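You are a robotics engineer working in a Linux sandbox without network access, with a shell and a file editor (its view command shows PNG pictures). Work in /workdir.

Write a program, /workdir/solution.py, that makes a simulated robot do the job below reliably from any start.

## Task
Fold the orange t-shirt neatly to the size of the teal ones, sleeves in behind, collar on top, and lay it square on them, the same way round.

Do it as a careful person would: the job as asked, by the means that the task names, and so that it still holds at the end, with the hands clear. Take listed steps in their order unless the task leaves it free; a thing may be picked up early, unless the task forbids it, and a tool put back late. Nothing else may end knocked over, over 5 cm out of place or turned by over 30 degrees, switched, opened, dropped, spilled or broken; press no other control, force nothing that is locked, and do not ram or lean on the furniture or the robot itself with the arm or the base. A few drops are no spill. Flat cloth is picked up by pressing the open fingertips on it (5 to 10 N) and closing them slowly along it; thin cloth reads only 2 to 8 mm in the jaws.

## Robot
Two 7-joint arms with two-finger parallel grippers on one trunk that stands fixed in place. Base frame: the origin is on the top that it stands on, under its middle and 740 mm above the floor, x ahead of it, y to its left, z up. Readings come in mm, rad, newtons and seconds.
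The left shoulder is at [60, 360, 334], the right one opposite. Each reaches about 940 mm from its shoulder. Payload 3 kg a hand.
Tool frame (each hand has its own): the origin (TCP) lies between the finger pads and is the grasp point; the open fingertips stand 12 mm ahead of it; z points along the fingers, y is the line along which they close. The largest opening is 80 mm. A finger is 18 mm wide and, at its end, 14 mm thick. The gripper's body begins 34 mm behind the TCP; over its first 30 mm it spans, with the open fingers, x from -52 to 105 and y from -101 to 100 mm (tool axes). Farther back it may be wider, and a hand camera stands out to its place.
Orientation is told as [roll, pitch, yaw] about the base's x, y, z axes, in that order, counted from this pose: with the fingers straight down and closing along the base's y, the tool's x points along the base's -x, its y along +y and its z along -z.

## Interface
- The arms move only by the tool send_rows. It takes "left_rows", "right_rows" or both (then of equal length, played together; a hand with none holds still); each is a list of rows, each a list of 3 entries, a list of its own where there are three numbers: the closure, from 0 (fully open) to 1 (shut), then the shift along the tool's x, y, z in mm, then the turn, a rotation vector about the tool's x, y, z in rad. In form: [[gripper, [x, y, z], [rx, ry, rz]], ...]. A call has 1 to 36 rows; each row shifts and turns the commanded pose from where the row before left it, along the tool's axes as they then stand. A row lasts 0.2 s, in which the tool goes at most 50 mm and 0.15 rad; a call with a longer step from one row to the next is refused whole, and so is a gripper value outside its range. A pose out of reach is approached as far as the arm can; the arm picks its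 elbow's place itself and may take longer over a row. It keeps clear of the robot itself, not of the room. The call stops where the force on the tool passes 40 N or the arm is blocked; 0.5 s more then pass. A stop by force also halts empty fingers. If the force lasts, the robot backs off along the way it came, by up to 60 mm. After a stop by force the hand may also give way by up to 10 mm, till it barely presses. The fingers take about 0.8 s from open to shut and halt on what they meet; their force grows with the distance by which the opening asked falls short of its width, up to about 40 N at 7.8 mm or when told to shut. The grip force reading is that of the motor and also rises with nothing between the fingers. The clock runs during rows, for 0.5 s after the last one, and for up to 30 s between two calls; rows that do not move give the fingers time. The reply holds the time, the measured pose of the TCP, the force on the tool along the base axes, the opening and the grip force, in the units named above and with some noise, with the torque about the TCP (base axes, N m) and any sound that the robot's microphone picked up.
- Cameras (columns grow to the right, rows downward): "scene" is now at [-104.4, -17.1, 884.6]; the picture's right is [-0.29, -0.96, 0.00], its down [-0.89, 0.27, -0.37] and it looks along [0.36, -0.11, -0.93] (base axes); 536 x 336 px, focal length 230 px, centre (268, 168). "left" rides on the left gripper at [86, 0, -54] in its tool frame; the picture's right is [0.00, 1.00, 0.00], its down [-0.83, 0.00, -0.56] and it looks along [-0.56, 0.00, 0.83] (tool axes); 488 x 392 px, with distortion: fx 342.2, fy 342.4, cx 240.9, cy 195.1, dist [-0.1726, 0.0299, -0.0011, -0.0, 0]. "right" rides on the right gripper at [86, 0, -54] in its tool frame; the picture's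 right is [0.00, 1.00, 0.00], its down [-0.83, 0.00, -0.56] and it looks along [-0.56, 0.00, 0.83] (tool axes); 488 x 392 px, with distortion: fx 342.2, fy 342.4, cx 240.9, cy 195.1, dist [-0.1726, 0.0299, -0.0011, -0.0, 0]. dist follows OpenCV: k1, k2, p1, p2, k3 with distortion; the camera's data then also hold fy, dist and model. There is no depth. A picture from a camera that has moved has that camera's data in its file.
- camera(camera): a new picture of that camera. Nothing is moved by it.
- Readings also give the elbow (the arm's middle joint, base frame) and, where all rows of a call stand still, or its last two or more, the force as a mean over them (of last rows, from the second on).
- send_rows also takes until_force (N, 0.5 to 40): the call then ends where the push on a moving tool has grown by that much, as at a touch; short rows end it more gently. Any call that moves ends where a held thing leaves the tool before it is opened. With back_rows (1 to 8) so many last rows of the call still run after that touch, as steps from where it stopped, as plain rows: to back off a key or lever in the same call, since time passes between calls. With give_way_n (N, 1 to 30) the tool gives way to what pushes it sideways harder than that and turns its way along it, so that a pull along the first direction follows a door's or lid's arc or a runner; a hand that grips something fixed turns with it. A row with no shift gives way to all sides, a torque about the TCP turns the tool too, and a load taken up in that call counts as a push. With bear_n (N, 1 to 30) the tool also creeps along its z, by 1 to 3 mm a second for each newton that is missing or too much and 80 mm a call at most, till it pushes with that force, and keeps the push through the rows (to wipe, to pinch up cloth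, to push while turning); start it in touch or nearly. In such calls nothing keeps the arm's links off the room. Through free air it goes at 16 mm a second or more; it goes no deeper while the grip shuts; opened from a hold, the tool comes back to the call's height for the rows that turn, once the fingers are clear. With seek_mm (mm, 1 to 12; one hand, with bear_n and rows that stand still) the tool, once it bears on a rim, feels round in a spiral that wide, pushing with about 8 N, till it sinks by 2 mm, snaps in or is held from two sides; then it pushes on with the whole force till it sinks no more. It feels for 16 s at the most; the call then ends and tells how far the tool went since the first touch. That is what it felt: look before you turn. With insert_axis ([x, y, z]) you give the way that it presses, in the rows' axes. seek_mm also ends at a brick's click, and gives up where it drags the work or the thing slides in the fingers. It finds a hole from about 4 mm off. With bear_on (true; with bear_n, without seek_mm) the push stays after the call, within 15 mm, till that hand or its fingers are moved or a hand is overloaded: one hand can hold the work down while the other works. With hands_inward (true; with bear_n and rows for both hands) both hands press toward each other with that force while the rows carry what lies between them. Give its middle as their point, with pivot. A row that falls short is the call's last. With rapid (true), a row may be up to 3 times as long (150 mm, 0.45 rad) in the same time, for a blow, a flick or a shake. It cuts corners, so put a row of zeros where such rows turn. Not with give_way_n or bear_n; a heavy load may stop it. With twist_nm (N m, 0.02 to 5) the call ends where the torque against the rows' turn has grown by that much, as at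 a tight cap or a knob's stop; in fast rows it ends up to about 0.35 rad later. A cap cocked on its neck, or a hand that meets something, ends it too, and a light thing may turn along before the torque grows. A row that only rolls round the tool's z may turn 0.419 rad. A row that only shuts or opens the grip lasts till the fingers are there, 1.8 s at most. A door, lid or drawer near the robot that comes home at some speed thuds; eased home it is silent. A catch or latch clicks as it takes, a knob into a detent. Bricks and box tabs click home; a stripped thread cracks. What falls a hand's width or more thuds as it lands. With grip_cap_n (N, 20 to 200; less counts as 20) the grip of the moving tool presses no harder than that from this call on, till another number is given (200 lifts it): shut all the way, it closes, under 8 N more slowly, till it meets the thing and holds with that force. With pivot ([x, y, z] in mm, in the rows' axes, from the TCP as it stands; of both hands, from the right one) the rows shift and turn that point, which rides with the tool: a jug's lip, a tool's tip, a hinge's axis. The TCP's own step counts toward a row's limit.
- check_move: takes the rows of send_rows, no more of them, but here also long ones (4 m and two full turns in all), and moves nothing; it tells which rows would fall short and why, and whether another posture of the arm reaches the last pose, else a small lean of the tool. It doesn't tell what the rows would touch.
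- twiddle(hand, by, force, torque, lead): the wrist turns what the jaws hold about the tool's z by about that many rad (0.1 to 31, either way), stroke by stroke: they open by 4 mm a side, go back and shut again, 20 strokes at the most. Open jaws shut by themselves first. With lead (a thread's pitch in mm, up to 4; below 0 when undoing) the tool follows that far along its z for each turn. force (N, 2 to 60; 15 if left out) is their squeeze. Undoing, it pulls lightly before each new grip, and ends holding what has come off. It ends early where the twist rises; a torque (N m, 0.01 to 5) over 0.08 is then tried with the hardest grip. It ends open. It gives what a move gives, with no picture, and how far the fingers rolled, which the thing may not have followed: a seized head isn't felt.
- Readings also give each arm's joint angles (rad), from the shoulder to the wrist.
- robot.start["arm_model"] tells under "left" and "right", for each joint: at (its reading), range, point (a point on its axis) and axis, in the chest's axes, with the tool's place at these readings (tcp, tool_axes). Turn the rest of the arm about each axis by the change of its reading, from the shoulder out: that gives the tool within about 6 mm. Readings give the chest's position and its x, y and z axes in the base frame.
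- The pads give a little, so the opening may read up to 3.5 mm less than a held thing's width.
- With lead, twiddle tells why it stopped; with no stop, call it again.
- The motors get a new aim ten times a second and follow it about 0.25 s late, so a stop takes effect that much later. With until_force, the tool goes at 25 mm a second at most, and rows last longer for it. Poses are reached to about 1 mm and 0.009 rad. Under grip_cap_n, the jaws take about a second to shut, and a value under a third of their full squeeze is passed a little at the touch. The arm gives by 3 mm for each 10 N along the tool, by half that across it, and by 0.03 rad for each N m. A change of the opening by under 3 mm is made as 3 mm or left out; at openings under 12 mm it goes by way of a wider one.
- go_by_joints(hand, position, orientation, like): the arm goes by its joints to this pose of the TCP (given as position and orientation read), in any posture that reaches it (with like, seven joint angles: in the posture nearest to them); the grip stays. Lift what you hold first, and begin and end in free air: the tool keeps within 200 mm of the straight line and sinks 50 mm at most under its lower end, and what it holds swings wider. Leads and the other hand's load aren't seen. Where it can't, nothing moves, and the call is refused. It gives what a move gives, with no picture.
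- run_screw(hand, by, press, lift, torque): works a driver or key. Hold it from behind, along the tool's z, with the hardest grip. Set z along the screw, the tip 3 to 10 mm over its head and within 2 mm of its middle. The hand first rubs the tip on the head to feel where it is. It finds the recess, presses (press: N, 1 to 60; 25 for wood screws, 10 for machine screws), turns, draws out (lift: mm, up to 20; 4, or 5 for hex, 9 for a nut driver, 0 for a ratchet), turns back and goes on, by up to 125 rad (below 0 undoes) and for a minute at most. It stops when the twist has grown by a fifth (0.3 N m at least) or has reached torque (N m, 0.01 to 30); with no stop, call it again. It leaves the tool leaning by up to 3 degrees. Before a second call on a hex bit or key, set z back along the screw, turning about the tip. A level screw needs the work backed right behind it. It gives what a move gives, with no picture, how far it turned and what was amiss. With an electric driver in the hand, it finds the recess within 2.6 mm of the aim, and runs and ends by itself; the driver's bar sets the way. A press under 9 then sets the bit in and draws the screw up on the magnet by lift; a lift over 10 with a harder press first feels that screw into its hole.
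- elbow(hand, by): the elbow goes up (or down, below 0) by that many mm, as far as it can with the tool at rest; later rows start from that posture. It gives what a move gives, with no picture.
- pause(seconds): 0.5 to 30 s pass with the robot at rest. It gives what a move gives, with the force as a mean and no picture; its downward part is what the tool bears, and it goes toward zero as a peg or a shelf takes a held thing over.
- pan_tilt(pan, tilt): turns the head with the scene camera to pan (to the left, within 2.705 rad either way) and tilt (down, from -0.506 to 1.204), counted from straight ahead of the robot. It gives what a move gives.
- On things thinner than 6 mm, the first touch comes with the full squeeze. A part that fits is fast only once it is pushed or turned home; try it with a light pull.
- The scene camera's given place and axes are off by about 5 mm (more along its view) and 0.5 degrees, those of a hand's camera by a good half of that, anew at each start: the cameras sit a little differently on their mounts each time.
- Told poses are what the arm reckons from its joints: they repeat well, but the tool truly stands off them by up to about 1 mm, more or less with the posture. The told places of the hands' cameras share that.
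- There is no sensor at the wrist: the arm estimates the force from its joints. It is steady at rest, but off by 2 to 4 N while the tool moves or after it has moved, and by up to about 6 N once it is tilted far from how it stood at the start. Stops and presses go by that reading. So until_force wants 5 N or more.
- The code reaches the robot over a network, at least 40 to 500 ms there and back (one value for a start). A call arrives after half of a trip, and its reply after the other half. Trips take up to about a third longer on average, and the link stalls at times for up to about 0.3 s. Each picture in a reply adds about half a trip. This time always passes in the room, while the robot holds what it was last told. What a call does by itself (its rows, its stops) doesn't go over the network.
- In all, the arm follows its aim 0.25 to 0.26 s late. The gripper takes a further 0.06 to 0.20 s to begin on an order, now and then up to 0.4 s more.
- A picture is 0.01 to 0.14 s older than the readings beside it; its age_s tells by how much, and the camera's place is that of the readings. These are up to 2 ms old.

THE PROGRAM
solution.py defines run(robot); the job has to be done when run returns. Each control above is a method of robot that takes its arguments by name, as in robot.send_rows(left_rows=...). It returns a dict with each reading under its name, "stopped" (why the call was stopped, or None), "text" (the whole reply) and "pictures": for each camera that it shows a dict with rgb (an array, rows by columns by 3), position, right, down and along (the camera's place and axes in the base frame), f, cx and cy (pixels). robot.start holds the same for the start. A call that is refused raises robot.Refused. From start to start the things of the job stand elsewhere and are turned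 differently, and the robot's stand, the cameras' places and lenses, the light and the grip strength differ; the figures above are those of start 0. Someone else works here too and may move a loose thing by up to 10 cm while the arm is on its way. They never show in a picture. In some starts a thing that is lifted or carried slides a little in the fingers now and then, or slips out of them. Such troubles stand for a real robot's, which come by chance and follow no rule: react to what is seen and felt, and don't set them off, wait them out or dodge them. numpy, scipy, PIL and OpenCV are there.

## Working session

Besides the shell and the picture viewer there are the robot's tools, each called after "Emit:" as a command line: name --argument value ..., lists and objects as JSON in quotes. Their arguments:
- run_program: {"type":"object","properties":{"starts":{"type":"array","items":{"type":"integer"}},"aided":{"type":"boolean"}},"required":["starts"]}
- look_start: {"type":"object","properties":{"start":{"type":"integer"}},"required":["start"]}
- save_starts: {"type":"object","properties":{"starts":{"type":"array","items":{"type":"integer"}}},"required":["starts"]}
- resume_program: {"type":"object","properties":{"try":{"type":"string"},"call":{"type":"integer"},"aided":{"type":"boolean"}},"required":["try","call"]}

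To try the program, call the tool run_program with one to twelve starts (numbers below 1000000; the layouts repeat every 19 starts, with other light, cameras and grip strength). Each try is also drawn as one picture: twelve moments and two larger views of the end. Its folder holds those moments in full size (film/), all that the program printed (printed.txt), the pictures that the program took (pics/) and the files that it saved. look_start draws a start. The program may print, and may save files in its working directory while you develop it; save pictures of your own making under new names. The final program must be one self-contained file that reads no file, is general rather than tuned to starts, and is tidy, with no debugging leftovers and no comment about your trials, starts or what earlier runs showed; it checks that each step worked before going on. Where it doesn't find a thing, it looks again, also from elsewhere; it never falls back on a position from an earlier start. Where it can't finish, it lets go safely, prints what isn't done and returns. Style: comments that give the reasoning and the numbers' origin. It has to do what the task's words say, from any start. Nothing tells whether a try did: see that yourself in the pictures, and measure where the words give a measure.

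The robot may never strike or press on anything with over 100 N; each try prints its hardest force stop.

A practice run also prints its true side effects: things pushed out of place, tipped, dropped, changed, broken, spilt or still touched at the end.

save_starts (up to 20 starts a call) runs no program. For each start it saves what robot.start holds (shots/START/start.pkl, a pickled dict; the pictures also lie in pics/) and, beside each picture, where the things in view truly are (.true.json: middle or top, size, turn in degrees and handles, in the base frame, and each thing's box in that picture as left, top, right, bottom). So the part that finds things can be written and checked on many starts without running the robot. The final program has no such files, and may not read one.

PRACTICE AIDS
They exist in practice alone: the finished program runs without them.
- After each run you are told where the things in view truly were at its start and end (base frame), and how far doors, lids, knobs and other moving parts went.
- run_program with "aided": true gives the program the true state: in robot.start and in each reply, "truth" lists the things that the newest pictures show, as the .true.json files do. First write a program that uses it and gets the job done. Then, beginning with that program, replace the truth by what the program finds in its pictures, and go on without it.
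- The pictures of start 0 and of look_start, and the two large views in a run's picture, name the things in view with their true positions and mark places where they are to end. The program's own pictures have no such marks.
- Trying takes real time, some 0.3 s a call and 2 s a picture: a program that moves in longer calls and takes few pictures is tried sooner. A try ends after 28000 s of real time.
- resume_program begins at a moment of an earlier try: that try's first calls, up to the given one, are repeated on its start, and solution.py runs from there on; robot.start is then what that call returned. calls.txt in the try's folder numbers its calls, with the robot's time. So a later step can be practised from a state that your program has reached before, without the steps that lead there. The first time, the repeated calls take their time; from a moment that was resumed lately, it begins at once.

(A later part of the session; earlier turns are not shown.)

```bash
cd /workdir/src; cat c_arms.py e_fold.py
```

```text
# ------------------------------------------------------------------ moving

class Arms:
    """Turns waypoints into rows and keeps track of what the hands were told."""

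    def __init__(self, robot):
        self.robot = robot
        self.last = robot.start
        self.aim = {hand: self.pose(hand) for hand in SIDE}
        self.told = {hand: self.gap(hand) if self.gap(hand) > 20 else 0.0 for hand in SIDE}
        self.trim = {}  # how far a camera is off its told place, along its right and down

    def pose(self, hand):
        axes = tool_axes(*self.last[hand + "_orientation"])
        return vec(*self.last[hand + "_position"]) + TIP * axes[:, 2], axes

    def gap(self, hand):
        return self.last[hand + "_finger_gap"]

    def holds(self, hand):
        """Shut on nothing the jaws read 0; on one fold of this cloth, over 1 mm."""
        return self.told[hand] == 0 and 0.6 < self.gap(hand) < 20

    def picture(self, camera):
        picture = dict(self.robot.camera(camera=camera)["pictures"][camera])
        shift = self.trim.get(camera, vec(0, 0)) @ [picture["right"], picture["down"]]
        picture["position"] = picture["position"] + shift
        return picture

    def _steps(self, ways, pace):
        """Cut waypoints (tip, axes, opening, least rows; None keeps) into rows."""
        now = {hand: (*self.aim[hand], self.told[hand]) for hand in ways}
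        steps = {hand: [] for hand in ways}
        for points in zip(*ways.values()):
            count, legs = 1, {}
            for hand, point in zip(ways, points):
                *goal, least = (list(point) + [None] * 3)[:4]
                tip, axes, opening = (old if new is None else new for old, new in zip(now[hand], goal))
                tip = vec(*tip)
                turn = Rotation.from_matrix(now[hand][1].T @ axes).as_rotvec()
                count = max(count, least or 1, norm(tip - now[hand][0]) / pace, norm(turn) / 0.14)
                legs[hand] = (now[hand], tip, turn, opening)
                now[hand] = (tip, axes, opening)
            count = int(np.ceil(count))
            for hand, ((tip0, axes0, opening0), tip, turn, opening) in legs.items():
                for part in np.arange(1, count + 1) / count:
                    steps[hand].append((tip0 + (tip - tip0) * part,
                                        axes0 @ Rotation.from_rotvec(turn * part).as_matrix(),
                                        opening0 + (opening - opening0) * part))
        return steps

    def _rows(self, hand, steps):
        tip0, axes0 = self.aim[hand]
        rows = []
        for tip, axes, opening in steps:
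            shift = tip - TIP * axes[:, 2] - (tip0 - TIP * axes0[:, 2])
            rows.append([float(np.clip(1 - opening / 80, 0, 1)), (axes0.T @ shift).tolist(),
                         Rotation.from_matrix(axes0.T @ axes).as_rotvec().tolist()])
            tip0, axes0 = tip, axes
        return rows

    def can(self, ways):
        steps = self._steps(ways, 1e4)
        reply = self.robot.check_move(**{hand + "_rows": self._rows(hand, s[:36]) for hand, s in steps.items()})
        return "every row is in reach" in reply["text"]

    def move(self, ways, pace=44, slack=12):
        """Follow the waypoints of one hand or both, at `pace` mm a row."""
        steps = self._steps(ways, pace)
        while any(steps.values()):
            part = {hand: s[:36] for hand, s in steps.items()}
            steps = {hand: s[36:] for hand, s in steps.items()}
            self.last = self.robot.send_rows(**{hand + "_rows": self._rows(hand, s) for hand, s in part.items()})
            miss = max(norm(self.pose(hand)[0] - s[-1][0]) for hand, s in part.items())
            for hand, s in part.items():
                self.aim[hand], self.told[hand] = s[-1][:2], s[-1][2]
            if self.last["stopped"] or miss > slack:
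                for hand in part:
                    self.aim[hand] = self.pose(hand)
                raise Trouble(self.last["stopped"] or "a hand fell short of its goal")

    def carry(self, ways, pace=36):
        self.move(ways, pace, slack=25)
        if not all(self.holds(hand) for hand in ways):
            raise Trouble("the cloth slipped out of the fingers")

    def jump(self, hand, tip, axes):
        """Go through free air by the joints, into the elbow-up posture."""
        tip = vec(*tip)
        try:
            self.last = self.robot.go_by_joints(
                hand=hand, position=(tip - TIP * axes[:, 2]).tolist(),
                orientation=Rotation.from_matrix(axes @ DOWN).as_euler("xyz").tolist(),
                like=posture(hand, tip, axes))
        except self.robot.Refused:
            return False
        there = norm(self.pose(hand)[0] - tip) < 10
        self.aim[hand] = (tip, axes) if there else self.pose(hand)
        return there

    def park(self, hand):
        """Out to the hand's own side, clear of the other arm and of its camera's view."""
        tip = vec(440, SIDE[hand] * 480, 320)
        if norm(self.pose(hand)[0] - tip) > 20:
            self.jump(hand, tip, tool_axes(yaw=-SIDE[hand] * 0.5))

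    def grips(self, hand, place, across, yaw):
        """Tool axes that close level along a direction at a place, nearest to a yaw first."""
        found = []
        for turned in (heading(across) - np.pi / 2, heading(across) + np.pi / 2):
            toward = left_of(across) * np.sign(left_of(across) @ (place - SHOULDER[hand]))
            axes = eased(hand, (*place, 40), tool_axes(yaw=turned), toward)
            joints = posture(hand, (*place, 0), axes)
            # The camera stands out 105 mm, 66 mm behind the fingertips: it has to
            # clear the table and the head's mast.
            camera = vec(*place, 0) + 105 * axes[:, 0] - 66 * axes[:, 2]
            if joints[3] < 3.0 and camera[2] > 22 and axes[2, 2] < -0.8 and -3.0 < joints[6] < 1.7:
                found.append((abs(wrap(turned - yaw)) + 9 * (norm(camera[:2]) < 110), axes))
        return [axes for _, axes in sorted(found, key=lambda pair: pair[0])]

    def hover(self, hand, place, across, yaw=None, turns=(0, 0.35, -0.35, 0.7, -0.7, 1.1, -1.1, 1.57)):
        """Bring a hand over a place, closing along a direction or as near to it as it can."""
        yaw = SIDE[hand] * CAMERA_OUT if yaw is None else yaw
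        for turn in turns:
            for axes in self.grips(hand, place, way(heading(across) + turn), yaw):
                if self.jump(hand, (*place, 130), axes) and self.can({hand: [((*place, 0),)]}):
                    return
        raise Trouble("the %s hand can't reach the cloth there" % hand)

    def yielding(self, ways, pace=44):
        """A move in touch with the cloth, where a stop by force does no harm."""
        try:
            self.move(ways, pace)
        except Trouble:
            pass

    def press(self, places, opening, floor=0.0):
        """From above: set the open fingertips on the cloth with 5 to 10 N.

        The arm gives 3 mm for 10 N, so a goal level with the table presses about
        right; where the force has not risen the hand goes a little deeper.
        """
        level = {hand: floor + 1 + 9 * abs(self.aim[hand][1][2, 0]) + opening / 2 * abs(self.aim[hand][1][2, 1])
                 for hand in places}
        self.move({hand: [((*p, level[hand] + 50), None, opening), ((*p, level[hand] + 14),)]
                   for hand, p in places.items()})
        free = {hand: self.last[hand + "_ft_force"][2] for hand in places}
        self.yielding({hand: [((*p, level[hand]), None, None, 3), (None,)] for hand, p in places.items()})
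        for _ in range(2):
            light = {hand: self.last[hand + "_ft_force"][2] - free[hand] < 3 for hand in places}
            if any(light.values()) and not self.last["stopped"]:
                self.yielding({hand: [(self.aim[hand][0] - [0, 0, 2 * light[hand]],), (None,)] for hand in places})

    def shut(self, hands):
        for _ in range(3):  # a stop by force halts the fingers, so they are told again
            self.yielding({hand: [(None, None, 0.0)] for hand in hands})
            if max(self.gap(hand) for hand in hands) < 16:
                break
        if not all(self.holds(hand) for hand in hands):
            raise Missed("a pinch came up empty")

    def pinch(self, places, opening, floor=0.0):
        self.press(places, opening, floor)
        self.shut(places)

    def scoop(self, hand, place, inward, opening, floor=0.0):
        """Pinch an edge with the inner finger standing still, so that it pins the cloth."""
        self.press({hand: place}, opening, floor)
        self.yielding({hand: [(self.aim[hand][0] + [*((opening / 2 - 6) * inward), -1], None, 12.0, 5),
                              (None, None, 0.0)]})
        if self.last["stopped"] or not self.holds(hand):
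            self.shut([hand])

    def let_go(self, hands, opening=44.0):
        """Open, and rise clear of the cloth, a little toward each hand's own side."""
        self.yielding({hand: [(None, None, opening)] for hand in hands})
        self.move({hand: [(self.aim[hand][0] + [10, SIDE[hand] * 20, 90], None, opening)] for hand in hands}, slack=40)


# ----------------------------------------------------------------- folding

CREASE = 97.0  # from the shirt's middle: half the width of a teal shirt
TAPER = 6.0    # the creases draw together by this much in 90 mm, so that the flaps' lower parts hang shut
SPAN = 130.0   # between the hands at the shoulders
DRAWN = 330.0
ROLL = 0.33    # parts the two grippers' bodies at the shoulders and keeps their cameras off the table


class Folding:
    """The shirt lies on its front, collar far: sleeves in, then collar over hem."""

    def __init__(self, arms, table):
        self.arms, self.table = arms, table
        self.neck = None

    def fold_sleeves(self):
        for side in (-1, 1):
            again(self.arms, self.fold_sleeve, side)
        cloth = self.measure()
        self.table.cloth_outline = cloth.outline
        _, _, across = self.upper_part(cloth, 45, 170)
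        log('strip', across.min(), across.max())
        if abs(across).max() > CREASE + 22:
            raise Trouble("a sleeve has fallen back out")

    def measure(self):
        view, cloth = self.table.look("right")
        upper = cloth.points[cloth.points[:, 0] > cloth.points[:, 0].max() - 200]
        self.neck, self.turn, misfit = collar(cloth, upper[:, 1].mean() if self.neck is None else self.neck[1])
        log('collar', self.neck, self.turn, misfit, view.kite(cloth))
        if view.kite(cloth)[0] is not None:
            raise Trouble("the shirt does not lie on its front")
        if misfit > 7:
            raise Trouble("the collar does not lie flat")
        return cloth

    def upper_part(self, cloth, first, last):
        """The outline between two distances from the collar: as it lies, and down and across."""
        offset = cloth.outline - self.neck
        down, across = -offset @ way(self.turn), offset @ left_of(way(self.turn))
        part = (down > first) & (down < last)
        return cloth.outline[part], down[part], across[part]

    def fold_sleeve(self, side):
        """The far arm, which has room to lean, turns a sleeve over the back like a page.

        The pinch swings about the crease and comes down 18 mm short, so that the
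        shirt stays put; a crease can be drawn in afterwards, but not pushed out.
        """
        arms, hand, cloth = self.arms, "left" if side < 0 else "right", self.measure()
        outline, _, across = self.upper_part(cloth, 112, 140)
        inward, reach = -side * left_of(way(self.turn)), (side * across).max()
        if reach < 150:
            raise Trouble("a sleeve lies under the shirt")
        edge = outline[np.argmax(side * across)]
        log('sleeve', side, reach, edge)
        arms.park(other(hand))
        arms.hover(hand, edge + 14 * inward, inward, 0.0)
        self.table.check_unmoved(hand, cloth, edge)
        arms.scoop(hand, edge + 14 * inward, inward, 40)
        crease, flap = edge + (reach - CREASE) * inward, reach - 30 - CREASE
        axes, arc = arms.aim[hand][1], []
        for part in np.linspace(0, 1, 7)[1:]:
            radius, angle = flap - 18 * part, np.pi * part
            tip = vec(*(crease - radius * np.cos(angle) * inward), max(radius * np.sin(angle), min(0.45 * flap, 36)))
            arc.append((tip, eased(hand, tip, lean(inward, 0.5 * part) @ axes, AHEAD)))
        arms.carry({hand: arc}, 35)
        self.set_crease(hand, side)
        end = arms.aim[hand][0]
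        arms.yielding({hand: [(None, None, 30.0), (end + [*(15 * inward), 10], None, 64.0)]})
        tip = end + [*(30 * inward), 100]
        arms.move({hand: [(end + [*(25 * inward), 45],), (tip, eased(hand, tip, axes, AHEAD))]}, slack=50)

    def set_crease(self, hand, side):
        """Draw the held flap in while the other hand watches the crease, 70 and 160 mm from the collar.

        The crease halves the line from where the pinch took the sleeve, some 125 mm
        from the collar and 230 mm away, to where it holds it now.
        """
        arms, ahead = self.arms, way(self.turn)
        outward = side * left_of(ahead)
        effect = np.array([[0.5, (down - 125) / 230] for down in (70, 160)])
        for _ in range(3):
            view = self.table.view_from(other(hand), *(self.neck - 130 * ahead + 280 * outward), 400, 6)
            cloth = self.table.cloth_in(view)
            creases = vec(*((side * self.upper_part(cloth, down - 12, down + 12)[2]).max(initial=0) for down in (70, 160)))
            excess = creases - [CREASE, CREASE - TAPER]
            if creases.min() < 70:  # the gripper hides one of them
                excess[:] = excess.max()
            log('crease', side, creases)
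            if excess.max() < 4:
                return
            pull = np.clip(np.linalg.solve(effect, excess), [0, -20], [45, 20])
            tip = arms.aim[hand][0] + [*(pull[1] * ahead - pull[0] * outward), 0]
            arms.carry({hand: [(tip, eased(hand, tip, arms.aim[hand][1], AHEAD))]}, 20)

    def take_shoulders(self):
        """Straddle the shoulder line just inside each crease, deep enough to catch the flap.

        Rolled, the camera of the hand beside the pile would dip onto it. So that hand
        pinches upright, and rises a little before it makes room for the other.
        """
        arms, table = self.arms, self.table
        cloth = self.measure()
        ahead, first = way(self.turn), "left" if table.side > 0 else "right"
        second, outward = other(first), table.side * left_of(way(self.turn))
        places = {hand: self.neck - 37 * ahead + side * SPAN / 2 * left_of(ahead) for hand, side in SIDE.items()}

        def rolled(hand, tip, roll):
            axes = lean(SIDE[hand] * left_of(ahead), roll) @ tool_axes(yaw=self.turn + SIDE[hand] * CAMERA_OUT)
            return tip, eased(hand, tip, axes, AHEAD)

        for hand, tip, roll in ((second, (*(places[second] - 90 * outward), 140), ROLL), (first, (*places[first], 130), 0)):
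            if not arms.jump(hand, *rolled(hand, tip, roll)):
                raise Trouble("the %s hand can't reach the shoulder" % hand)
        table.check_unmoved(first, cloth, places[first])
        arms.move({first: [((*places[first], 75), rolled(first, (*places[first], 20), 0)[1])]})
        arms.pinch({first: places[first]}, 74)
        arms.carry({first: [((*places[first], 22),), rolled(first, (*(places[first] - 3 * outward), 36), ROLL)]}, 15)
        arms.move({second: [((*places[second], 75), rolled(second, (*places[second], 20), ROLL)[1])]})
        arms.pinch({second: places[second]}, 74)

    def lower_half(self, origin, turn):
        """Where the hem lies and how wide, as the head sees it; an open flap adds 60 mm."""
        view = View(self.arms.picture("scene"), PILE_TOP + 4)
        along = (PLACES - origin[:2]) @ way(turn)
        cloth = Patch(view.orange & (along > -90) & (along < 100))
        if not cloth.area:
            raise Trouble("the hem does not lie on the pile")
        offsets = cloth.points - origin[:2]
        sides = np.percentile(offsets @ left_of(way(turn)), [0.5, 99.5])
        log('lower half', np.percentile(offsets @ way(turn), 1), sides)
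        return np.ptp(sides)

    def fold_over(self):
        """Hang the strip, so that its flaps fall shut; lay its hem half on the pile, and the collar on that.

        The hem is set down a little short and drawn up over the pile's edge, which
        flattens it and sets its place. Then the hands come back on an arc about the fold.
        """
        arms, table = self.arms, self.table
        turn, half = pose_of(table.pile)[2], SPAN / 2
        origin = vec(*(table.pile.middle - table.pile.length / 2 * way(turn)), PILE_TOP)
        x = arms.aim["left"][0][0]
        arms.carry(side_by_side(arms, [(x - 5, half, 70), (x - 30, half, 270), (max(x - 80, origin[0]), half, 500)],
                                (0, self.neck[1], 0), 0.0, (ROLL, ROLL)))

        def follow(pace, points, more=0.0, twist=0.0):
            rolls = ROLL + more + table.side * vec(-0.13, 0.13)  # the wrist nearer to its shoulder needs the room
            arms.carry(side_by_side(arms, [(x, half, z, least) for x, z, least in points], origin, turn, rolls, twist), pace)

        for n, cupped in enumerate(((0.0, 0.0), (0.2, 0.3), (0.2, 0.5))):
            follow(30, [(150, 330, 0.25)] * (n > 0) + [(0, 458, 0.25), (-15, 450, 0.25), (-15, 445, 0.25), (-15, 440, 0.25)], *cupped)
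            arms.picture("scene")
            follow(30, [(0, 400, 0.25), (65, 345, 0.25), (200, 235, 0.25)], *cupped)
            follow(24, [(DRAWN, 155, 0.25)])
            if self.lower_half(origin, turn) < 215:
                break
        follow(30, [(240, 180, 0.25), (185, 160, 0.35), (125, 105, 0.35)])
        follow(24, [(80, 65, 0.2), (50, 42, 0.0), (32, 26, -0.2)])
        arms.picture("scene")
        back = -vec(*way(turn), 0)
        arms.yielding({hand: [(None, None, 24.0)] for hand in SIDE})
        arms.yielding({hand: [(arms.aim[hand][0] + 40 * back - [0, 0, 10],)] for hand in SIDE}, 12)
        clear = {hand: arms.aim[hand][0] + [0, side * 25, 110] for hand, side in SIDE.items()}
        arms.move({hand: [(tip - [0, 0, 60],), (tip, eased(hand, tip, arms.aim[hand][1], AHEAD))] for hand, tip in clear.items()}, slack=60)

    def faults(self):
        """How the folded shirt differs from the pile under it, in mm at each of its four edges."""
        pile = self.table.pile
        view = self.table.view_from("right", *pile.middle, 400, PILE_TOP + 6)
        cloth = Patch(view.orange)
        offsets = cloth.points - pile.middle
        edges = [np.percentile(offsets @ d, 99.5) - size / 2 for d, size in
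                 ((pile.top, pile.length), (-pile.top, pile.length), (pile.side, pile.width), (-pile.side, pile.width))]
        log('edges', np.round(edges), view.kite(cloth))
        return edges
```

```bash
cd /workdir/src; cat d_spread.py
```

```text
# ------------------------------------------------------------- the table

# The flat shirt, as its pictures measure it: from the collar to the hem, across
# the body, and between the places where two hands pinch its cuffs.
LENGTH, WIDTH, CUFF_SPAN = 450.0, 320.0, 430.0
PILE_TOP = 42.0  # two shirts of 21 mm
AHEAD = vec(1, 0)


class Table:
    """What is known of the place of work, and the ways to look at it."""

    def __init__(self, arms):
        self.arms = arms
        self.edge, self.free_edge, self.wall = 480.0, False, np.inf
        self.pile = self.home = None
        self.cloth_outline = np.zeros((0, 2))  # as last seen
        self.side = 1    # of the pile: left or right
        self.lane = 0.0  # y of the line along which the shirt is laid out

    def view_from(self, hand, x, y, z, height=3.0):
        """Look straight down from a hand; a pitch of 0.59 undoes its camera's slant."""
        arms = self.arms
        if not arms.holds(other(hand)):
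            arms.park(other(hand))
        # The fingers go 105 mm beyond the place, out of the way; the camera stands 35 mm short of them.
        swing = heading(vec(x, y) - SHOULDER[hand])
        yaw = swing if SIDE[hand] * swing > 0 else 0.0
        out = max(norm(vec(x, y) + 105 * way(yaw) - SHOULDER[hand]), 340)
        tip = vec(*(SHOULDER[hand] + out * unit(vec(x, y) + 105 * way(yaw) - SHOULDER[hand])), z)
        if norm(arms.pose(hand)[0] - tip) > 30:
            arms.jump(hand, tip, tool_axes(pitch=0.59, yaw=yaw))
        return View(arms.picture(hand), height)

    def cloth_in(self, view):
        return Patch(view.orange & (PLACES[..., 0] > -120) & (PLACES[..., 0] < self.edge + 40))

    def look(self, hand, y=None, height=3.0):
        """A view of the whole lane, and the shirt in it."""
        view = self.view_from(hand, max(self.edge - 175, 215), self.lane if y is None else y, 440, height)
        cloth = self.cloth_in(view)
        if cloth.area < 8000:
            raise Trouble("the shirt is not where it was laid")
        return view, cloth

    def trim_camera(self, view):
        """Look again from the same place, turned by a quarter: a camera that is off shows the heap elsewhere."""
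        arms, first = self.arms, view.picture
        height = arms.aim["right"][0][2]
        yaws = heading(first["down"]) + vec(1.5, -1.2, 1.0, -0.8)
        if not any(arms.jump("right", (*(first["position"][:2] + 35 * way(yaw)), height), tool_axes(pitch=0.59, yaw=yaw))
                   for yaw in yaws):
            return view
        view, second = View(arms.picture("right")), view
        axes = [np.array([v.picture["right"][:2], v.picture["down"][:2]]).T for v in (view, second)]
        error = np.linalg.solve(axes[0] - axes[1], self.cloth_in(view).middle - self.cloth_in(second).middle)
        log('trim', error)
        if norm(error) > 10:  # no mount is that far off: the heap has been moved
            return view
        arms.trim["right"] = -error
        return View(arms.picture("right"))

    def floor(self, place):
        return PILE_TOP if self.pile.outside(place) < 0 else 0.0

    def find_shirt(self):
        """Search the table, then look from right above, where a heap's height doesn't shift its outline."""
        for hand, y in (("right", 0), ("right", -250), ("left", 300), ("left", 560)):
            cloth = self.cloth_in(self.view_from(hand, 270, y, 440))
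            if cloth.area > 8000:
                hand = "right" if cloth.middle[1] < 230 else "left"
                view = self.view_from(hand, max(cloth.middle[0], 195), cloth.middle[1],
                                      380 + 60 * (cloth.area > 45000), 3 + self.floor(cloth.middle))
                if hand == "right" and hand not in self.arms.trim and not self.floor(cloth.middle):
                    view = self.trim_camera(view)
                return view, self.cloth_in(view)
        raise Trouble("the orange shirt is nowhere to be seen")

    def find_pile(self, expected=None, loaded=False):
        """Search from where it should be, until a view from above shows all of it."""
        tries = [vec(300, 430), vec(180, 600), vec(280, 100), vec(250, -200), vec(300, -430)]
        if self.pile:
            tries.insert(0, self.pile.middle)
        if expected is not None:
            tries.insert(0, expected[:2])
        for place in tries:
            for _ in range(2):
                view = self.view_from("left" if place[1] > 60 else "right", *place, 400, PILE_TOP - 10 + 15 * loaded)
                teal = Patch(view.teal | view.orange & loaded)
                if teal.area < 4000:
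                    break
                whole = view.seen[morph(teal.mask, cv2.MORPH_DILATE, 6)].all()
                if whole and teal.area > 27000 and norm(teal.middle - place) < 130:
                    self.pile = Box(teal, self.pile.top if loaded and expected is None else -way(expected[2]) if loaded else None)
                    return view
                place = teal.middle
        raise Trouble("the teal shirts are nowhere to be seen")

    def farthest_pile(self):
        """The x up to which the pile's middle is safe: over the table, and with room for a hand behind it."""
        return self.edge - (62 if self.free_edge else 115)

    def survey(self):
        """Find the pile, the table's far edge, and a lane with room for the sleeves."""
        self.arms.robot.pan_tilt(pan=0.0, tilt=1.15)
        for hand, (tip, _) in self.arms.aim.items():  # a hand may start close to a wall
            if tip[0] > 480:
                self.arms.yielding({hand: [((480, tip[1], max(tip[2], 250)),)]})
        self.find_pile()
        self.home = pose_of(self.pile)
        view = self.view_from("right", 290, 0, 440, 0)
        self.edge, self.free_edge = View(self.arms.picture("scene"), 0).far_edge()
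        closer, free = view.far_edge()  # the head's camera errs by up to 25 mm
        self.edge = closer if free and abs(closer - self.edge) < 45 else self.edge - 20
        if not self.free_edge:
            self.wall, self.edge = self.edge, self.edge - 100  # the gripper's body has to stay off the wall
        # Both hands work best before the robot's middle, so the lane leaves that to the pile,
        # as far as the table is deep enough for an arm to work right before its own shoulder.
        self.side = 1 if self.pile.middle[1] > 0 else -1
        self.lane = -self.side * float(np.interp(self.edge, [350, 400, 450, 490], [0, 40, 80, 100]))

    def check_unmoved(self, hand, cloth, place):
        """The hovering hand has to see the cloth around a place as it was seen before."""
        view = View(self.arms.picture(hand))
        near = view.seen & (np.linalg.norm(PLACES - place, axis=-1) < 50) & (view.light > np.log(45))
        near &= ~morph(cloth.mask, cv2.MORPH_GRADIENT, 10)
        if near.sum() > 100 and np.mean(view.orange[near] != cloth.mask[near]) > 0.3:
            raise Missed("the shirt has been moved")


def again(arms, step, *values):
    """Do a step that begins with a look; after a missed pinch, let go and do it anew."""
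    for _ in range(2):
        try:
            return step(*values)
        except Missed:
            arms.let_go([hand for hand in SIDE if arms.aim[hand][0][2] < 100])
    return step(*values)


def side_by_side(arms, points, origin, turn=0.0, rolls=(0.0, 0.0), twist=0.0):
    """Waypoints (along, half span, height, least lean) for two hands that close along a line.

    The line starts at `origin` and heads by `turn`. The cameras point outward;
    `rolls` part the left and the right wrist over a narrow span.
    """
    ways, ahead = {hand: [] for hand in SIDE}, way(turn)
    last = {hand: arms.aim[hand][0] for hand in SIDE}
    for along, half, height, *least in points:
        goal = {hand: vec(*(along * ahead + side * half * left_of(ahead)), height) + origin for hand, side in SIDE.items()}
        count = int(np.ceil(max(max(norm(goal[h] - last[h]) for h in SIDE), 1) / 108))
        for (hand, side), roll in zip(SIDE.items(), rolls):
            upright = lean(side * left_of(ahead), roll) @ tool_axes(yaw=turn + side * (CAMERA_OUT + twist))
            for part in np.arange(1, count + 1) / count:
                tip = last[hand] + (goal[hand] - last[hand]) * part
                ways[hand].append((tip, eased(hand, tip, upright, ahead, *least)))
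        last = goal
    return ways


# ------------------------------------------------- from a heap to a flat shirt

class Spreading:
    """Cuff, other cuff, hem: each hold shows the corners for the next one."""

    def __init__(self, arms, table):
        self.arms, self.table = arms, table
        self.misses = 0

    def run(self):
        self.take_cuffs()
        self.lay_by_cuffs()
        self.lay_by_hem(again(self.arms, self.take_hem))

    def take(self, hand, cloth, place, across, opening):
        self.arms.hover(hand, place, across)
        self.table.check_unmoved(hand, cloth, place)
        self.arms.pinch({hand: place}, opening, self.table.floor(place))

    def take_corner(self, cloth, corner):
        """Pinch across the last 16 mm of a corner (more after a miss), so that no other layer comes along.

        A fingertip that stands on a thick fold would pass over the thin corner,
        so the hand is turned till both stand as far from the cloth as they can.
        """
        inward = cloth.inward(corner, 30)
        place, room = corner + (7 + 5 * self.misses) * inward, ndimage.distance_transform_edt(~cloth.mask)
        room -= ndimage.distance_transform_edt(cloth.mask)

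        def clearance(across):
            return min(at(room, place + u * across + v * left_of(across)) for u in (-32, -20, 20, 32) for v in (-9, 9))

        ways = [way(heading(inward) + np.pi / 2 + turn) for turn in (0, 0.1, -0.1, 0.2, -0.2, 0.3, -0.3, 0.4, -0.4)]
        self.misses = min(self.misses + 1, 3)
        self.take("right", cloth, place, max(ways, key=clearance), 36)
        self.misses = 0

    def take_loose_corner(self):
        """The corner of a heap that is most likely a cuff's or the hem's: far out and stitched."""
        view, cloth = self.table.find_shirt()
        corners = cloth.corners()
        if not len(corners):
            corners = np.arange(len(cloth.outline))
        stitched = ndimage.maximum_filter1d(stitching(view, cloth), 29, mode="wrap")[corners]
        score = np.linalg.norm(cloth.outline[corners] - cloth.middle, axis=1) + 250 * np.minimum(stitched, 0.05)
        self.take_corner(cloth, cloth.outline[corners[np.argmax(score)]])

    def draw_out(self, twist):
        """Hang the shirt from the right hand and drag it out along the table into a wedge."""
        arms, table = self.arms, self.table
        x, lane = min(table.edge - 140, 330), max(table.lane, -70)
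        start, end = vec(x, lane + 120, 500), vec(340, lane - 300, 60)
        top = vec(max(x, 300), lane + 70, 570)  # from a cuff to the far hem corner is 535 mm
        points = [(tip, eased("right", tip, tool_axes(yaw=np.pi / 2 + twist)))
                  for tip in (top, start, (start + end) / 2, end)]
        arms.carry({"right": [(arms.aim["right"][0] + [0, 0, 110],), points[0], (None, None, None, 3)] + points[1:]}, 42)
        return end[:2]

    def stretch(self):
        """Drag the wedge on till all of it slides: its farthest corner then trails alone."""
        arms = self.arms
        tip, axes = arms.aim["right"]
        arms.carry({"right": [(tip + [0, -100, 50], axes), (tip + [0, -200, 10], axes)]})
        held = arms.aim["right"][0][:2]
        _, cloth = self.table.look("left", held[1] + 400)
        arms.park("left")
        return cloth, cloth.outline[np.argmax(np.linalg.norm(cloth.outline - held, axis=1))]

    def take_cuffs(self):
        """Get the cuffs so that the shirt's front will face away from the robot.

        Dragged by a cuff, the shirt lies open with the print about 240 mm from
        the hand, and the other cuff as far beyond it on the collar's side. If that
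        side is the near one, the left hand takes that cuff; if not, the right hand
        changes to it. Any other hold leads to a cuff by way of the farthest corners.
        """
        arms, twist, drags = self.arms, -0.25, 0
        again(arms, self.take_loose_corner)
        for _ in range(12):
            held, drags = self.draw_out(twist), drags + 1
            view, cloth = self.table.look("left", held[1] + 340)
            kite, tail = view.kite(cloth)
            by_cuff = tail is not None and abs(tail[0]) > 0.7 and 195 < norm(kite - held) < 300
            if by_cuff:
                corner = cloth.extreme(vec(-0.8 * np.sign(tail[0]), 1))
                by_cuff = norm(corner - kite) > 185  # or the sleeve has rolled under
            log('wedge', kite, tail, by_cuff and corner, twist)
            if by_cuff and tail[0] > 0:
                inward = cloth.inward(corner, 35)
                try:
                    return self.take("left", cloth, corner + 15 * inward, inward, 34)
                except Missed:
                    arms.let_go(["left"])
                    arms.park("left")
                    continue
            arms.park("left")
            if not by_cuff and drags < 3 and (kite is None or 195 < norm(kite - held) < 300):
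                # Turn the print to the top, or toward the wedge's middle, and drag again.
                if kite is not None:
                    twist += 0.5 * np.sign(kite[0] - cloth.middle[0])
                elif drags == 1:
                    twist = -2.6
                else:
                    drags = 3
                if drags < 3:
                    continue
            twist, drags = -0.25, 0
            if not by_cuff:
                cloth, corner = self.stretch()
            arms.let_go(["right"])
            try:
                self.take_corner(cloth, corner)
            except Missed:
                arms.let_go(["right"])
                again(arms, self.take_loose_corner)
        raise Trouble("no second sleeve shows")

    def inward_path(self, half, length, goal):
        """Waypoints that drag a hanging cloth in till its end lies at x = goal.

        Over a free edge the end is first dipped and drawn up over it, so that it
        trails; short of a wall it is set down where it hangs.
        """
        table = self.table
        near = max(nearest_x(abs(table.lane) + half) + 30, 185)
        taut = (near, half, height_for(goal - near, length))
        if not table.free_edge:
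            return [(goal, half, length - 10), (goal - 60, half, height_for(60, length) - 10), taut]
        low = max(taut[2], length - 170)
        return [(table.edge + 60, half, length - 100), (table.edge - 40, half, low - 30), taut]

    def lay_by_cuffs(self):
        """Stretch the shirt between its cuffs and lay it down with its hem flat near the far edge."""
        arms, table = self.arms, self.table
        half, out = CUFF_SPAN / 2, table.edge + (60 if table.free_edge else -30)
        arms.carry(side_by_side(arms, [(min(out, 400), half - 25, 330), (out - 40, half, 430), (out, half, 400)],
                                (0, table.lane, 0)), 42)
        path = self.inward_path(half, 365, table.edge - 30)  # the hem hangs up to 365 mm under the cuffs
        x = nearest_x(abs(table.lane) + 100) + 20
        arms.carry(side_by_side(arms, path + [(x + 35, 130, path[-1][2] * 0.7), (x, 100, 50)], (0, table.lane, 0)))
        arms.let_go(SIDE)

    def take_hem(self):
        arms, table = self.arms, self.table
        _, cloth = table.look("right")
        corners = {hand: cloth.extreme(unit((1.3, side))) for hand, side in SIDE.items()}
        hem = corners["left"] - corners["right"]
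        line = np.linspace(corners["right"], corners["left"], 30)
        stray = np.linalg.norm(line[:, None] - cloth.outline[None], axis=-1).min(1).max()
        if abs(norm(hem) - WIDTH) > 75 or stray > 35 or abs(hem[0]) > 110:
            raise Trouble("the hem does not lie open")
        inward = {hand: cloth.inward(corner) for hand, corner in corners.items()}
        places = {hand: corners[hand] + 19 * inward[hand] for hand in SIDE}
        for hand in ("right", "left"):
            arms.hover(hand, places[hand], inward[hand])
        table.check_unmoved("left", cloth, places["left"])
        arms.pinch(places, 36)
        return min(norm(places["left"] - places["right"]) / 2 + 4, WIDTH / 2 - 12)

    def lay_by_hem(self, half):
        """Hang the shirt from its hem and lay it on its front, collar and sleeves flat and far.

        The table is shorter than the shirt, so the hem's end is let down in loose
        folds near the robot; the last hang will shake these out.
        """
        arms, table = self.arms, self.table
        out, goal, length = table.edge + (60 if table.free_edge else -20), table.edge - 20, LENGTH - 25
        x = min(out, 430)
        arms.carry(side_by_side(arms, [(x, half, 120), (x, half, 510), (out, half, 500)], (0, table.lane, 0)), 42)
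        path = self.inward_path(half, length, goal)
        if table.free_edge:  # drawn low and far over the edge, the sleeves open out
            path[:2] = [(out, half, 200), (out - 90, half, 70), (max(out - 200, 270), half, 70)]
        x = nearest_x(abs(table.lane) + 120) + 10
        arms.carry(side_by_side(arms, path + [(x, 120, height_for(goal - x, length)), (x, 120, 55)], (0, table.lane, 0)))
        arms.let_go(SIDE, 36.0)
```

```bash
cd /workdir/src; cat f_slide.py g_main.py t1.py z_dev.py mk.sh; ls ../runs | tail -15
```

```text
# -------------------------------------------------------- sliding the pile

HALF = vec(112, 93)  # of the pile: along it and across it
# What stands on the table: both arms' feet, round in front and wider behind, and the mast's.
FEET = np.array([SHOULDER[hand] + offset for hand in SIDE for offset in
                 [72 * way(angle) for angle in np.arange(-1.2, 1.3, 0.3)] + [(x, y) for x in (10, -60, -130) for y in (-92, 92)]]
                + [(37, y) for y in (-40, 0, 40)])


def pose_of(box):
    """x, y and the heading from the collar to the fold."""
    return vec(*box.middle, heading(-box.top))


def room_round(poses, places):
    """The least distance between the pile at some poses and some places."""
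    offset = places[None] - poses[:, None, :2]
    cos, sin = np.cos(poses[:, 2:]), np.sin(poses[:, 2:])
    along, across = offset[..., 0] * cos + offset[..., 1] * sin, offset[..., 1] * cos - offset[..., 0] * sin
    return np.maximum(abs(along) - HALF[0], abs(across) - HALF[1]).min()


class Push:
    """Two open fingers drive the pile by one of its four sides, along an even arc.

    They slip along the side, so the pile goes square to it, like a cart. The push
    is stable if friction's line of action runs between the fingertips; on a bend
    that line lies outward by 0.7 deep^2 times the curvature.
    """

    def __init__(self, start, side, chord, turn):
        self.start, self.side, self.chord, self.turn = start, side, chord, turn
        self.deep, self.wide = HALF[::-1] if side % 2 else HALF
        self.line = -0.7 * self.deep ** 2 * turn / max(chord, 1e-3)
        self.steerable = chord > 0 and abs(self.line) < self.wide - 52
        self.end = self.at(1.0)

    def at(self, part):
        chord = self.chord * part * np.sinc(part * self.turn / 2 / np.pi) / np.sinc(self.turn / 2 / np.pi)
        return self.start + [*(chord * way(self.start[2] + self.side * np.pi / 2 + part * self.turn / 2)), part * self.turn]

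    def price(self, table, obstacles, barred):
        """Choose the hand, its lean and its place on the side; infinite if anything is in the way."""
        poses, best = np.array([self.at(part) for part in np.linspace(0, 1, int(self.chord / 30) + 2)]), np.inf
        if (room_round(poses, obstacles) < min(12, room_round(np.array([self.start, table.home]), obstacles) - 3)
                or poses[:, 0].max() > max(table.farthest_pile(), self.start[0]) + 8
                or abs(poses[:, 1]).max() > max(abs(table.home[1]), 360) + 70):
            return best
        self.headings = poses[:, 2] + self.side * np.pi / 2
        ahead = np.stack([np.cos(self.headings), np.sin(self.headings)], -1)
        aside = ahead @ [[0, 1], [-1, 0]]
        for shift in np.clip(self.line + vec(0, -22, 22), 62 - self.wide, self.wide - 62):
            tips = poses[:, :2] - (self.deep + 9) * ahead + shift * aside
            tips, ways = np.vstack([tips[:1] - 32 * ahead[:1], tips]), np.vstack([ahead[:1], ahead])
            fingers = np.vstack([tips + u * ways @ [[0, 1], [-1, 0]] for u in (-50, 0, 50)])
            if np.linalg.norm(fingers[:, None] - obstacles, axis=-1).min() < 30:
                continue
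            for hand in SIDE:
                for tilt in (0.45, 0.3):
                    wrists = tips - 219 * np.sin(tilt) * ways
                    price = 200 + self.chord + 2 * abs(self.line - shift) + self.line ** 2 / 20 + self.strain(hand, fingers, wrists)
                    if price < best and (hand, self.side) not in barred and -150 < wrists[:, 0].min() and wrists[:, 0].max() + 70 < table.wall:
                        best, self.hand, self.tips, self.tilt = price, hand, tips, tilt
        return best

    @staticmethod
    def strain(hand, fingers, wrists):
        """A low wrist is at ease 280 to 650 mm from its shoulder, and has to keep off the other arm and the mast."""
        out = np.linalg.norm(wrists - SHOULDER[hand], axis=1)
        room = np.linalg.norm(np.vstack([fingers, wrists]) - SHOULDER[other(hand)], axis=1).min()
        if out.min() < 212 or out.max() > 780 or room < 190 or np.linalg.norm(wrists, axis=1).min() < 110:
            return np.inf
        return 4 * max(280 - out.min(), 0) + max(out.max() - 650, 0)


def routes(start, goal, near):
    """One push that ends near a pose, and pairs of pushes that end on it."""
    turn, offset = wrap(goal[2] - start[2]), goal[:2] - start[:2]
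    for side in range(4):
        for miss in (0, -0.4 * near / 150, 0.4 * near / 150):
            push = Push(start, side, offset @ way(start[2] + side * np.pi / 2 + (turn + miss) / 2), turn + miss)
            if push.steerable and norm(push.end[:2] - goal[:2]) < 0.7 * near:
                yield [push]
        for bend in {turn, *np.round(np.arange(-1.8, 1.81, 0.15), 2)}:
            for then in range(4):
                ways = np.array([way(start[2] + side * np.pi / 2 + bend / 2),
                                 way(start[2] + then * np.pi / 2 + (bend + turn) / 2)]).T
                if abs(np.linalg.det(ways)) > 0.05:
                    chords = np.linalg.solve(ways, offset)
                    if chords.min() > 0:
                        first = Push(start, side, chords[0], bend)
                        second = Push(first.end, then, chords[1], turn - bend)
                        if first.steerable and second.steerable:
                            yield [first, second]


class Sliding:
    """The teal shirts are stiff, so they slide as one, and what lies on them rides along."""

    def __init__(self, arms, table):
        self.arms, self.table = arms, table

    def out_of_lane(self):
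        """Give the flat shirt room: its sleeves reach 250 mm from the lane's middle."""
        table = self.table
        lack = 262 - (table.side * (table.pile.corners()[:, 1] - table.lane)).min()
        if lack > 0:
            pose = pose_of(table.pile)
            table.cloth_outline = table.find_shirt()[1].outline
            self.to(vec(max(pose[0], table.farthest_pile() - 40), pose[1] + table.side * (lack + 30), pose[2]), 30)

    def beside(self, neck):
        """Bring the pile, its collar toward the robot, as near to the strip as that lets it."""
        table = self.table
        goal = vec(table.farthest_pile(), neck[1] + table.side * 210, 0)
        while room_round(goal + [[0, 0, 0], [-110, 0, 0]], table.cloth_outline) < 20:
            goal[1] += table.side * 4
        self.to(goal, 16)

    def to(self, goal, near, loaded=False):
        """Push and look by turns, till the pile is within `near` mm and near / 150 rad of a pose."""
        table, barred = self.table, set()
        obstacles = FEET if loaded else np.vstack([FEET, table.cloth_outline[::5]])
        for _ in range(10):
            pose = pose_of(table.pile)
            log('pile', pose.round(2), 'goal', goal.round(2), table.pile.length.round(), table.pile.width.round())
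            if norm(pose[:2] - goal[:2]) < near and abs(wrap(pose[2] - goal[2])) < near / 150:
                return
            push = self.plan(pose, goal, near, obstacles, barred)
            if self.drive(push):
                barred.clear()
                table.find_pile(push.end, loaded)
            else:
                barred.add((push.hand, push.side))
        raise Trouble("the pile can't be slid into place")

    def plan(self, start, goal, near, obstacles, barred):
        """The first push of the cheapest way there; failing two pushes, one more goes before them."""
        def cheapest(start, barred):
            best = (np.inf, None)
            for route in routes(start, goal, near):
                if sum(200 + push.chord for push in route) < best[0]:
                    price = route[0].price(self.table, obstacles, barred)
                    if price < np.inf and len(route) > 1:
                        price += route[1].price(self.table, obstacles, ())
                    best = min(best, (price, route), key=lambda pair: pair[0])
            return best

        price, route = cheapest(start, barred)
        if price > 1200:
            for first in (Push(start, side, chord, chord * curve) for side in range(4) for chord in (40, 90, 160, 250)
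                          for curve in (-1 / 115, -1 / 260, 0, 1 / 260, 1 / 115)):
                own = first.price(self.table, obstacles, barred) if first.steerable else np.inf
                if own + 400 < price:
                    more, rest = cheapest(first.end, ())
                    if own + more < price:
                        price, route = own + more, [first] + rest
        if route is None:
            raise Trouble("there is no way to slide the pile")
        log('route', round(price), [(p.hand, p.side, p.tilt, round(p.chord), p.end.round(2).tolist()) for p in route])
        return route[0]

    def drive(self, push):
        """Make a push, or return False if the arm can't.

        The wrist trails, so that only the fingertips touch, and these stay 5 mm over the
        table: higher up they would ride on the lower shirt's round edge and pin it.
        """
        arms, hand = self.arms, push.hand
        arms.park(other(hand))
        choices = []
        for flip in (0, np.pi):
            points = [((*tip, 5), lean(-way(h), push.tilt) @ tool_axes(yaw=h + flip))
                      for tip, h in zip(push.tips, [push.headings[0], *push.headings])]
            rolls = np.array([posture(hand, *point)[6] for point in points])
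            if np.ptp(rolls) < np.pi:  # the last joint turns 2.85 rad either way from -0.8
                choices.append((abs(rolls + 0.8).max(), points))
        for _, points in sorted(choices, key=lambda choice: choice[0]):
            above, descent = (*push.tips[0], 120), [((*push.tips[0], 60), points[0][1], 80.0), points[0]]
            if arms.jump(hand, above, eased(hand, above, points[0][1])) and arms.can({hand: descent + points[1:]}):
                break
        else:
            return False
        arms.yielding({hand: descent})
        if not arms.last["stopped"]:
            arms.yielding({hand: points[1:]}, 24)
        tip, axes = arms.aim[hand]
        tip = tip - [*(25 * way(push.headings[-1])), 0]
        arms.yielding({hand: [(tip + [0, 0, 8],), (tip + [0, 0, 70],), (tip + [0, 0, 120], eased(hand, tip + [0, 0, 120], axes))]})
        return True

# ------------------------------------------------------------------ the job

def put_down(arms, table):
    """Free both hands, leaving the shirt on the table."""
    high = [hand for hand in SIDE if arms.holds(hand) and arms.aim[hand][0][2] > 60]
    for hand in SIDE:
        if hand not in high[-1:]:
            arms.yielding({hand: [(None, None, 44.0)]})
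            arms.yielding({hand: [(arms.aim[hand][0] + [10, SIDE[hand] * 40, 90 * (arms.aim[hand][0][2] < 200)],)]})
    for hand in high[-1:]:
        arms.park(other(hand))
        x, y = min(table.edge - 140, 330), table.lane + 30 * SIDE[hand]
        axes = tool_axes(yaw=SIDE[hand] * CAMERA_OUT)
        arms.yielding({hand: [(tip, eased(hand, tip, axes)) for tip in
                              (vec(max(x, 300), y, 560), vec(x, y + 80, 480), vec(x, y - 120, 60))]})
        arms.let_go([hand])

def run(robot):
    a=Arms(Spy(robot)); t=Table(a); s=Sliding(a,t); f=Folding(a,t)
    try:
        t.survey(); log('edge',t.edge,t.free_edge,t.lane,t.pile.middle)
        s.out_of_lane()
        Spreading(a,t).run(); log('== flat')
        f.fold_sleeves(); log('== sleeves')
        s.beside(f.neck); log('== beside')
        again(a,f.take_shoulders); f.fold_over(); f.faults(); log('== folded')
        s.to(t.home,10,True); log('== home'); a.picture('left')
    except Trouble as e:
        log('TROUBLE',e); a.picture('scene')

# ---- development only
import time as _t
def log(*a):
    with open('log.txt','a') as f: print(*a,file=f)
class Spy:
    def __init__(s,r): s._r=r; s.start=r.start; s.Refused=r.Refused; s.t0=_t.time()
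    def __getattr__(s,n):
        f=getattr(s._r,n)
        def g(**k):
            t0=getattr(s,'_t',0) if '_t' in s.__dict__ else 0
            try: L=f(**k)
            except s._r.Refused as e: log('REFUSED',n,k.get('hand'),np.round(k.get('position',0)),str(e)[:160]); raise
            if 'time' in L: s._t=L['time']
            if n=='send_rows' and all(len(v)==1 and v[0][0]==1 for v in k.values()): log('SHUT %.1f'%(L['time']-t0), ' | '.join(l[:200] for l in L['text'].split('\n') if not l.startswith(('left_','right_','chest','head','time')))[:500])
            if n=='camera':
                for t in L.get('truth') or []:
                    if 'orange' in t['name']: log('pic',k['camera'],[[int(x) for x in p] for p in t['own_corners']],t['neck'],t['lies_open'],t['top_z'])
                    elif 'teal' in t['name']: log('  teal',t['centre'],t['yaw'])
            elif n=='check_move':
                if 'every row is in reach' not in L['text']: log('CANT',L['text'][:250].replace('\n',' '))
            else:
                hs=[h for h in SIDE if h+'_rows' in k or k.get('hand')==h]
                def one(h):
                    q=L[h+'_joint angles']; R=tool_axes(*L[h+'_orientation'])
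                    return '%s %s F%.0f g%.1f u%.0f q%s'%(h[0],np.round(vec(*L[h+'_position'])+12*R[:,2]).astype(int),L[h+'_ft_force'][2],L[h+'_finger_gap'],-10+316*np.sin(q[1])*np.cos(q[0]),np.round(q,1))
                log('jump' if n=='go_by_joints' else n[:4],'t=%.1f r=%.0f'%(L['time'],_t.time()-s.t0),*map(one,hs),(L['stopped'] or '')[:90],*[l[:230] for l in L['text'].split('\n') if 'short' in l])
            return L
        return g
cd /workdir/src; cat [a-y]_*.py > core.py; cat core.py z_dev.py $1 > ../solution.py; python -m py_compile ../solution.py
061_start2
061_start6
061_start8
062_start38
062_start39
062_start40
062_start41
062_start43
062_start44
062_start46
062_start48
062_start50
062_start52
062_start53
062_start55
```

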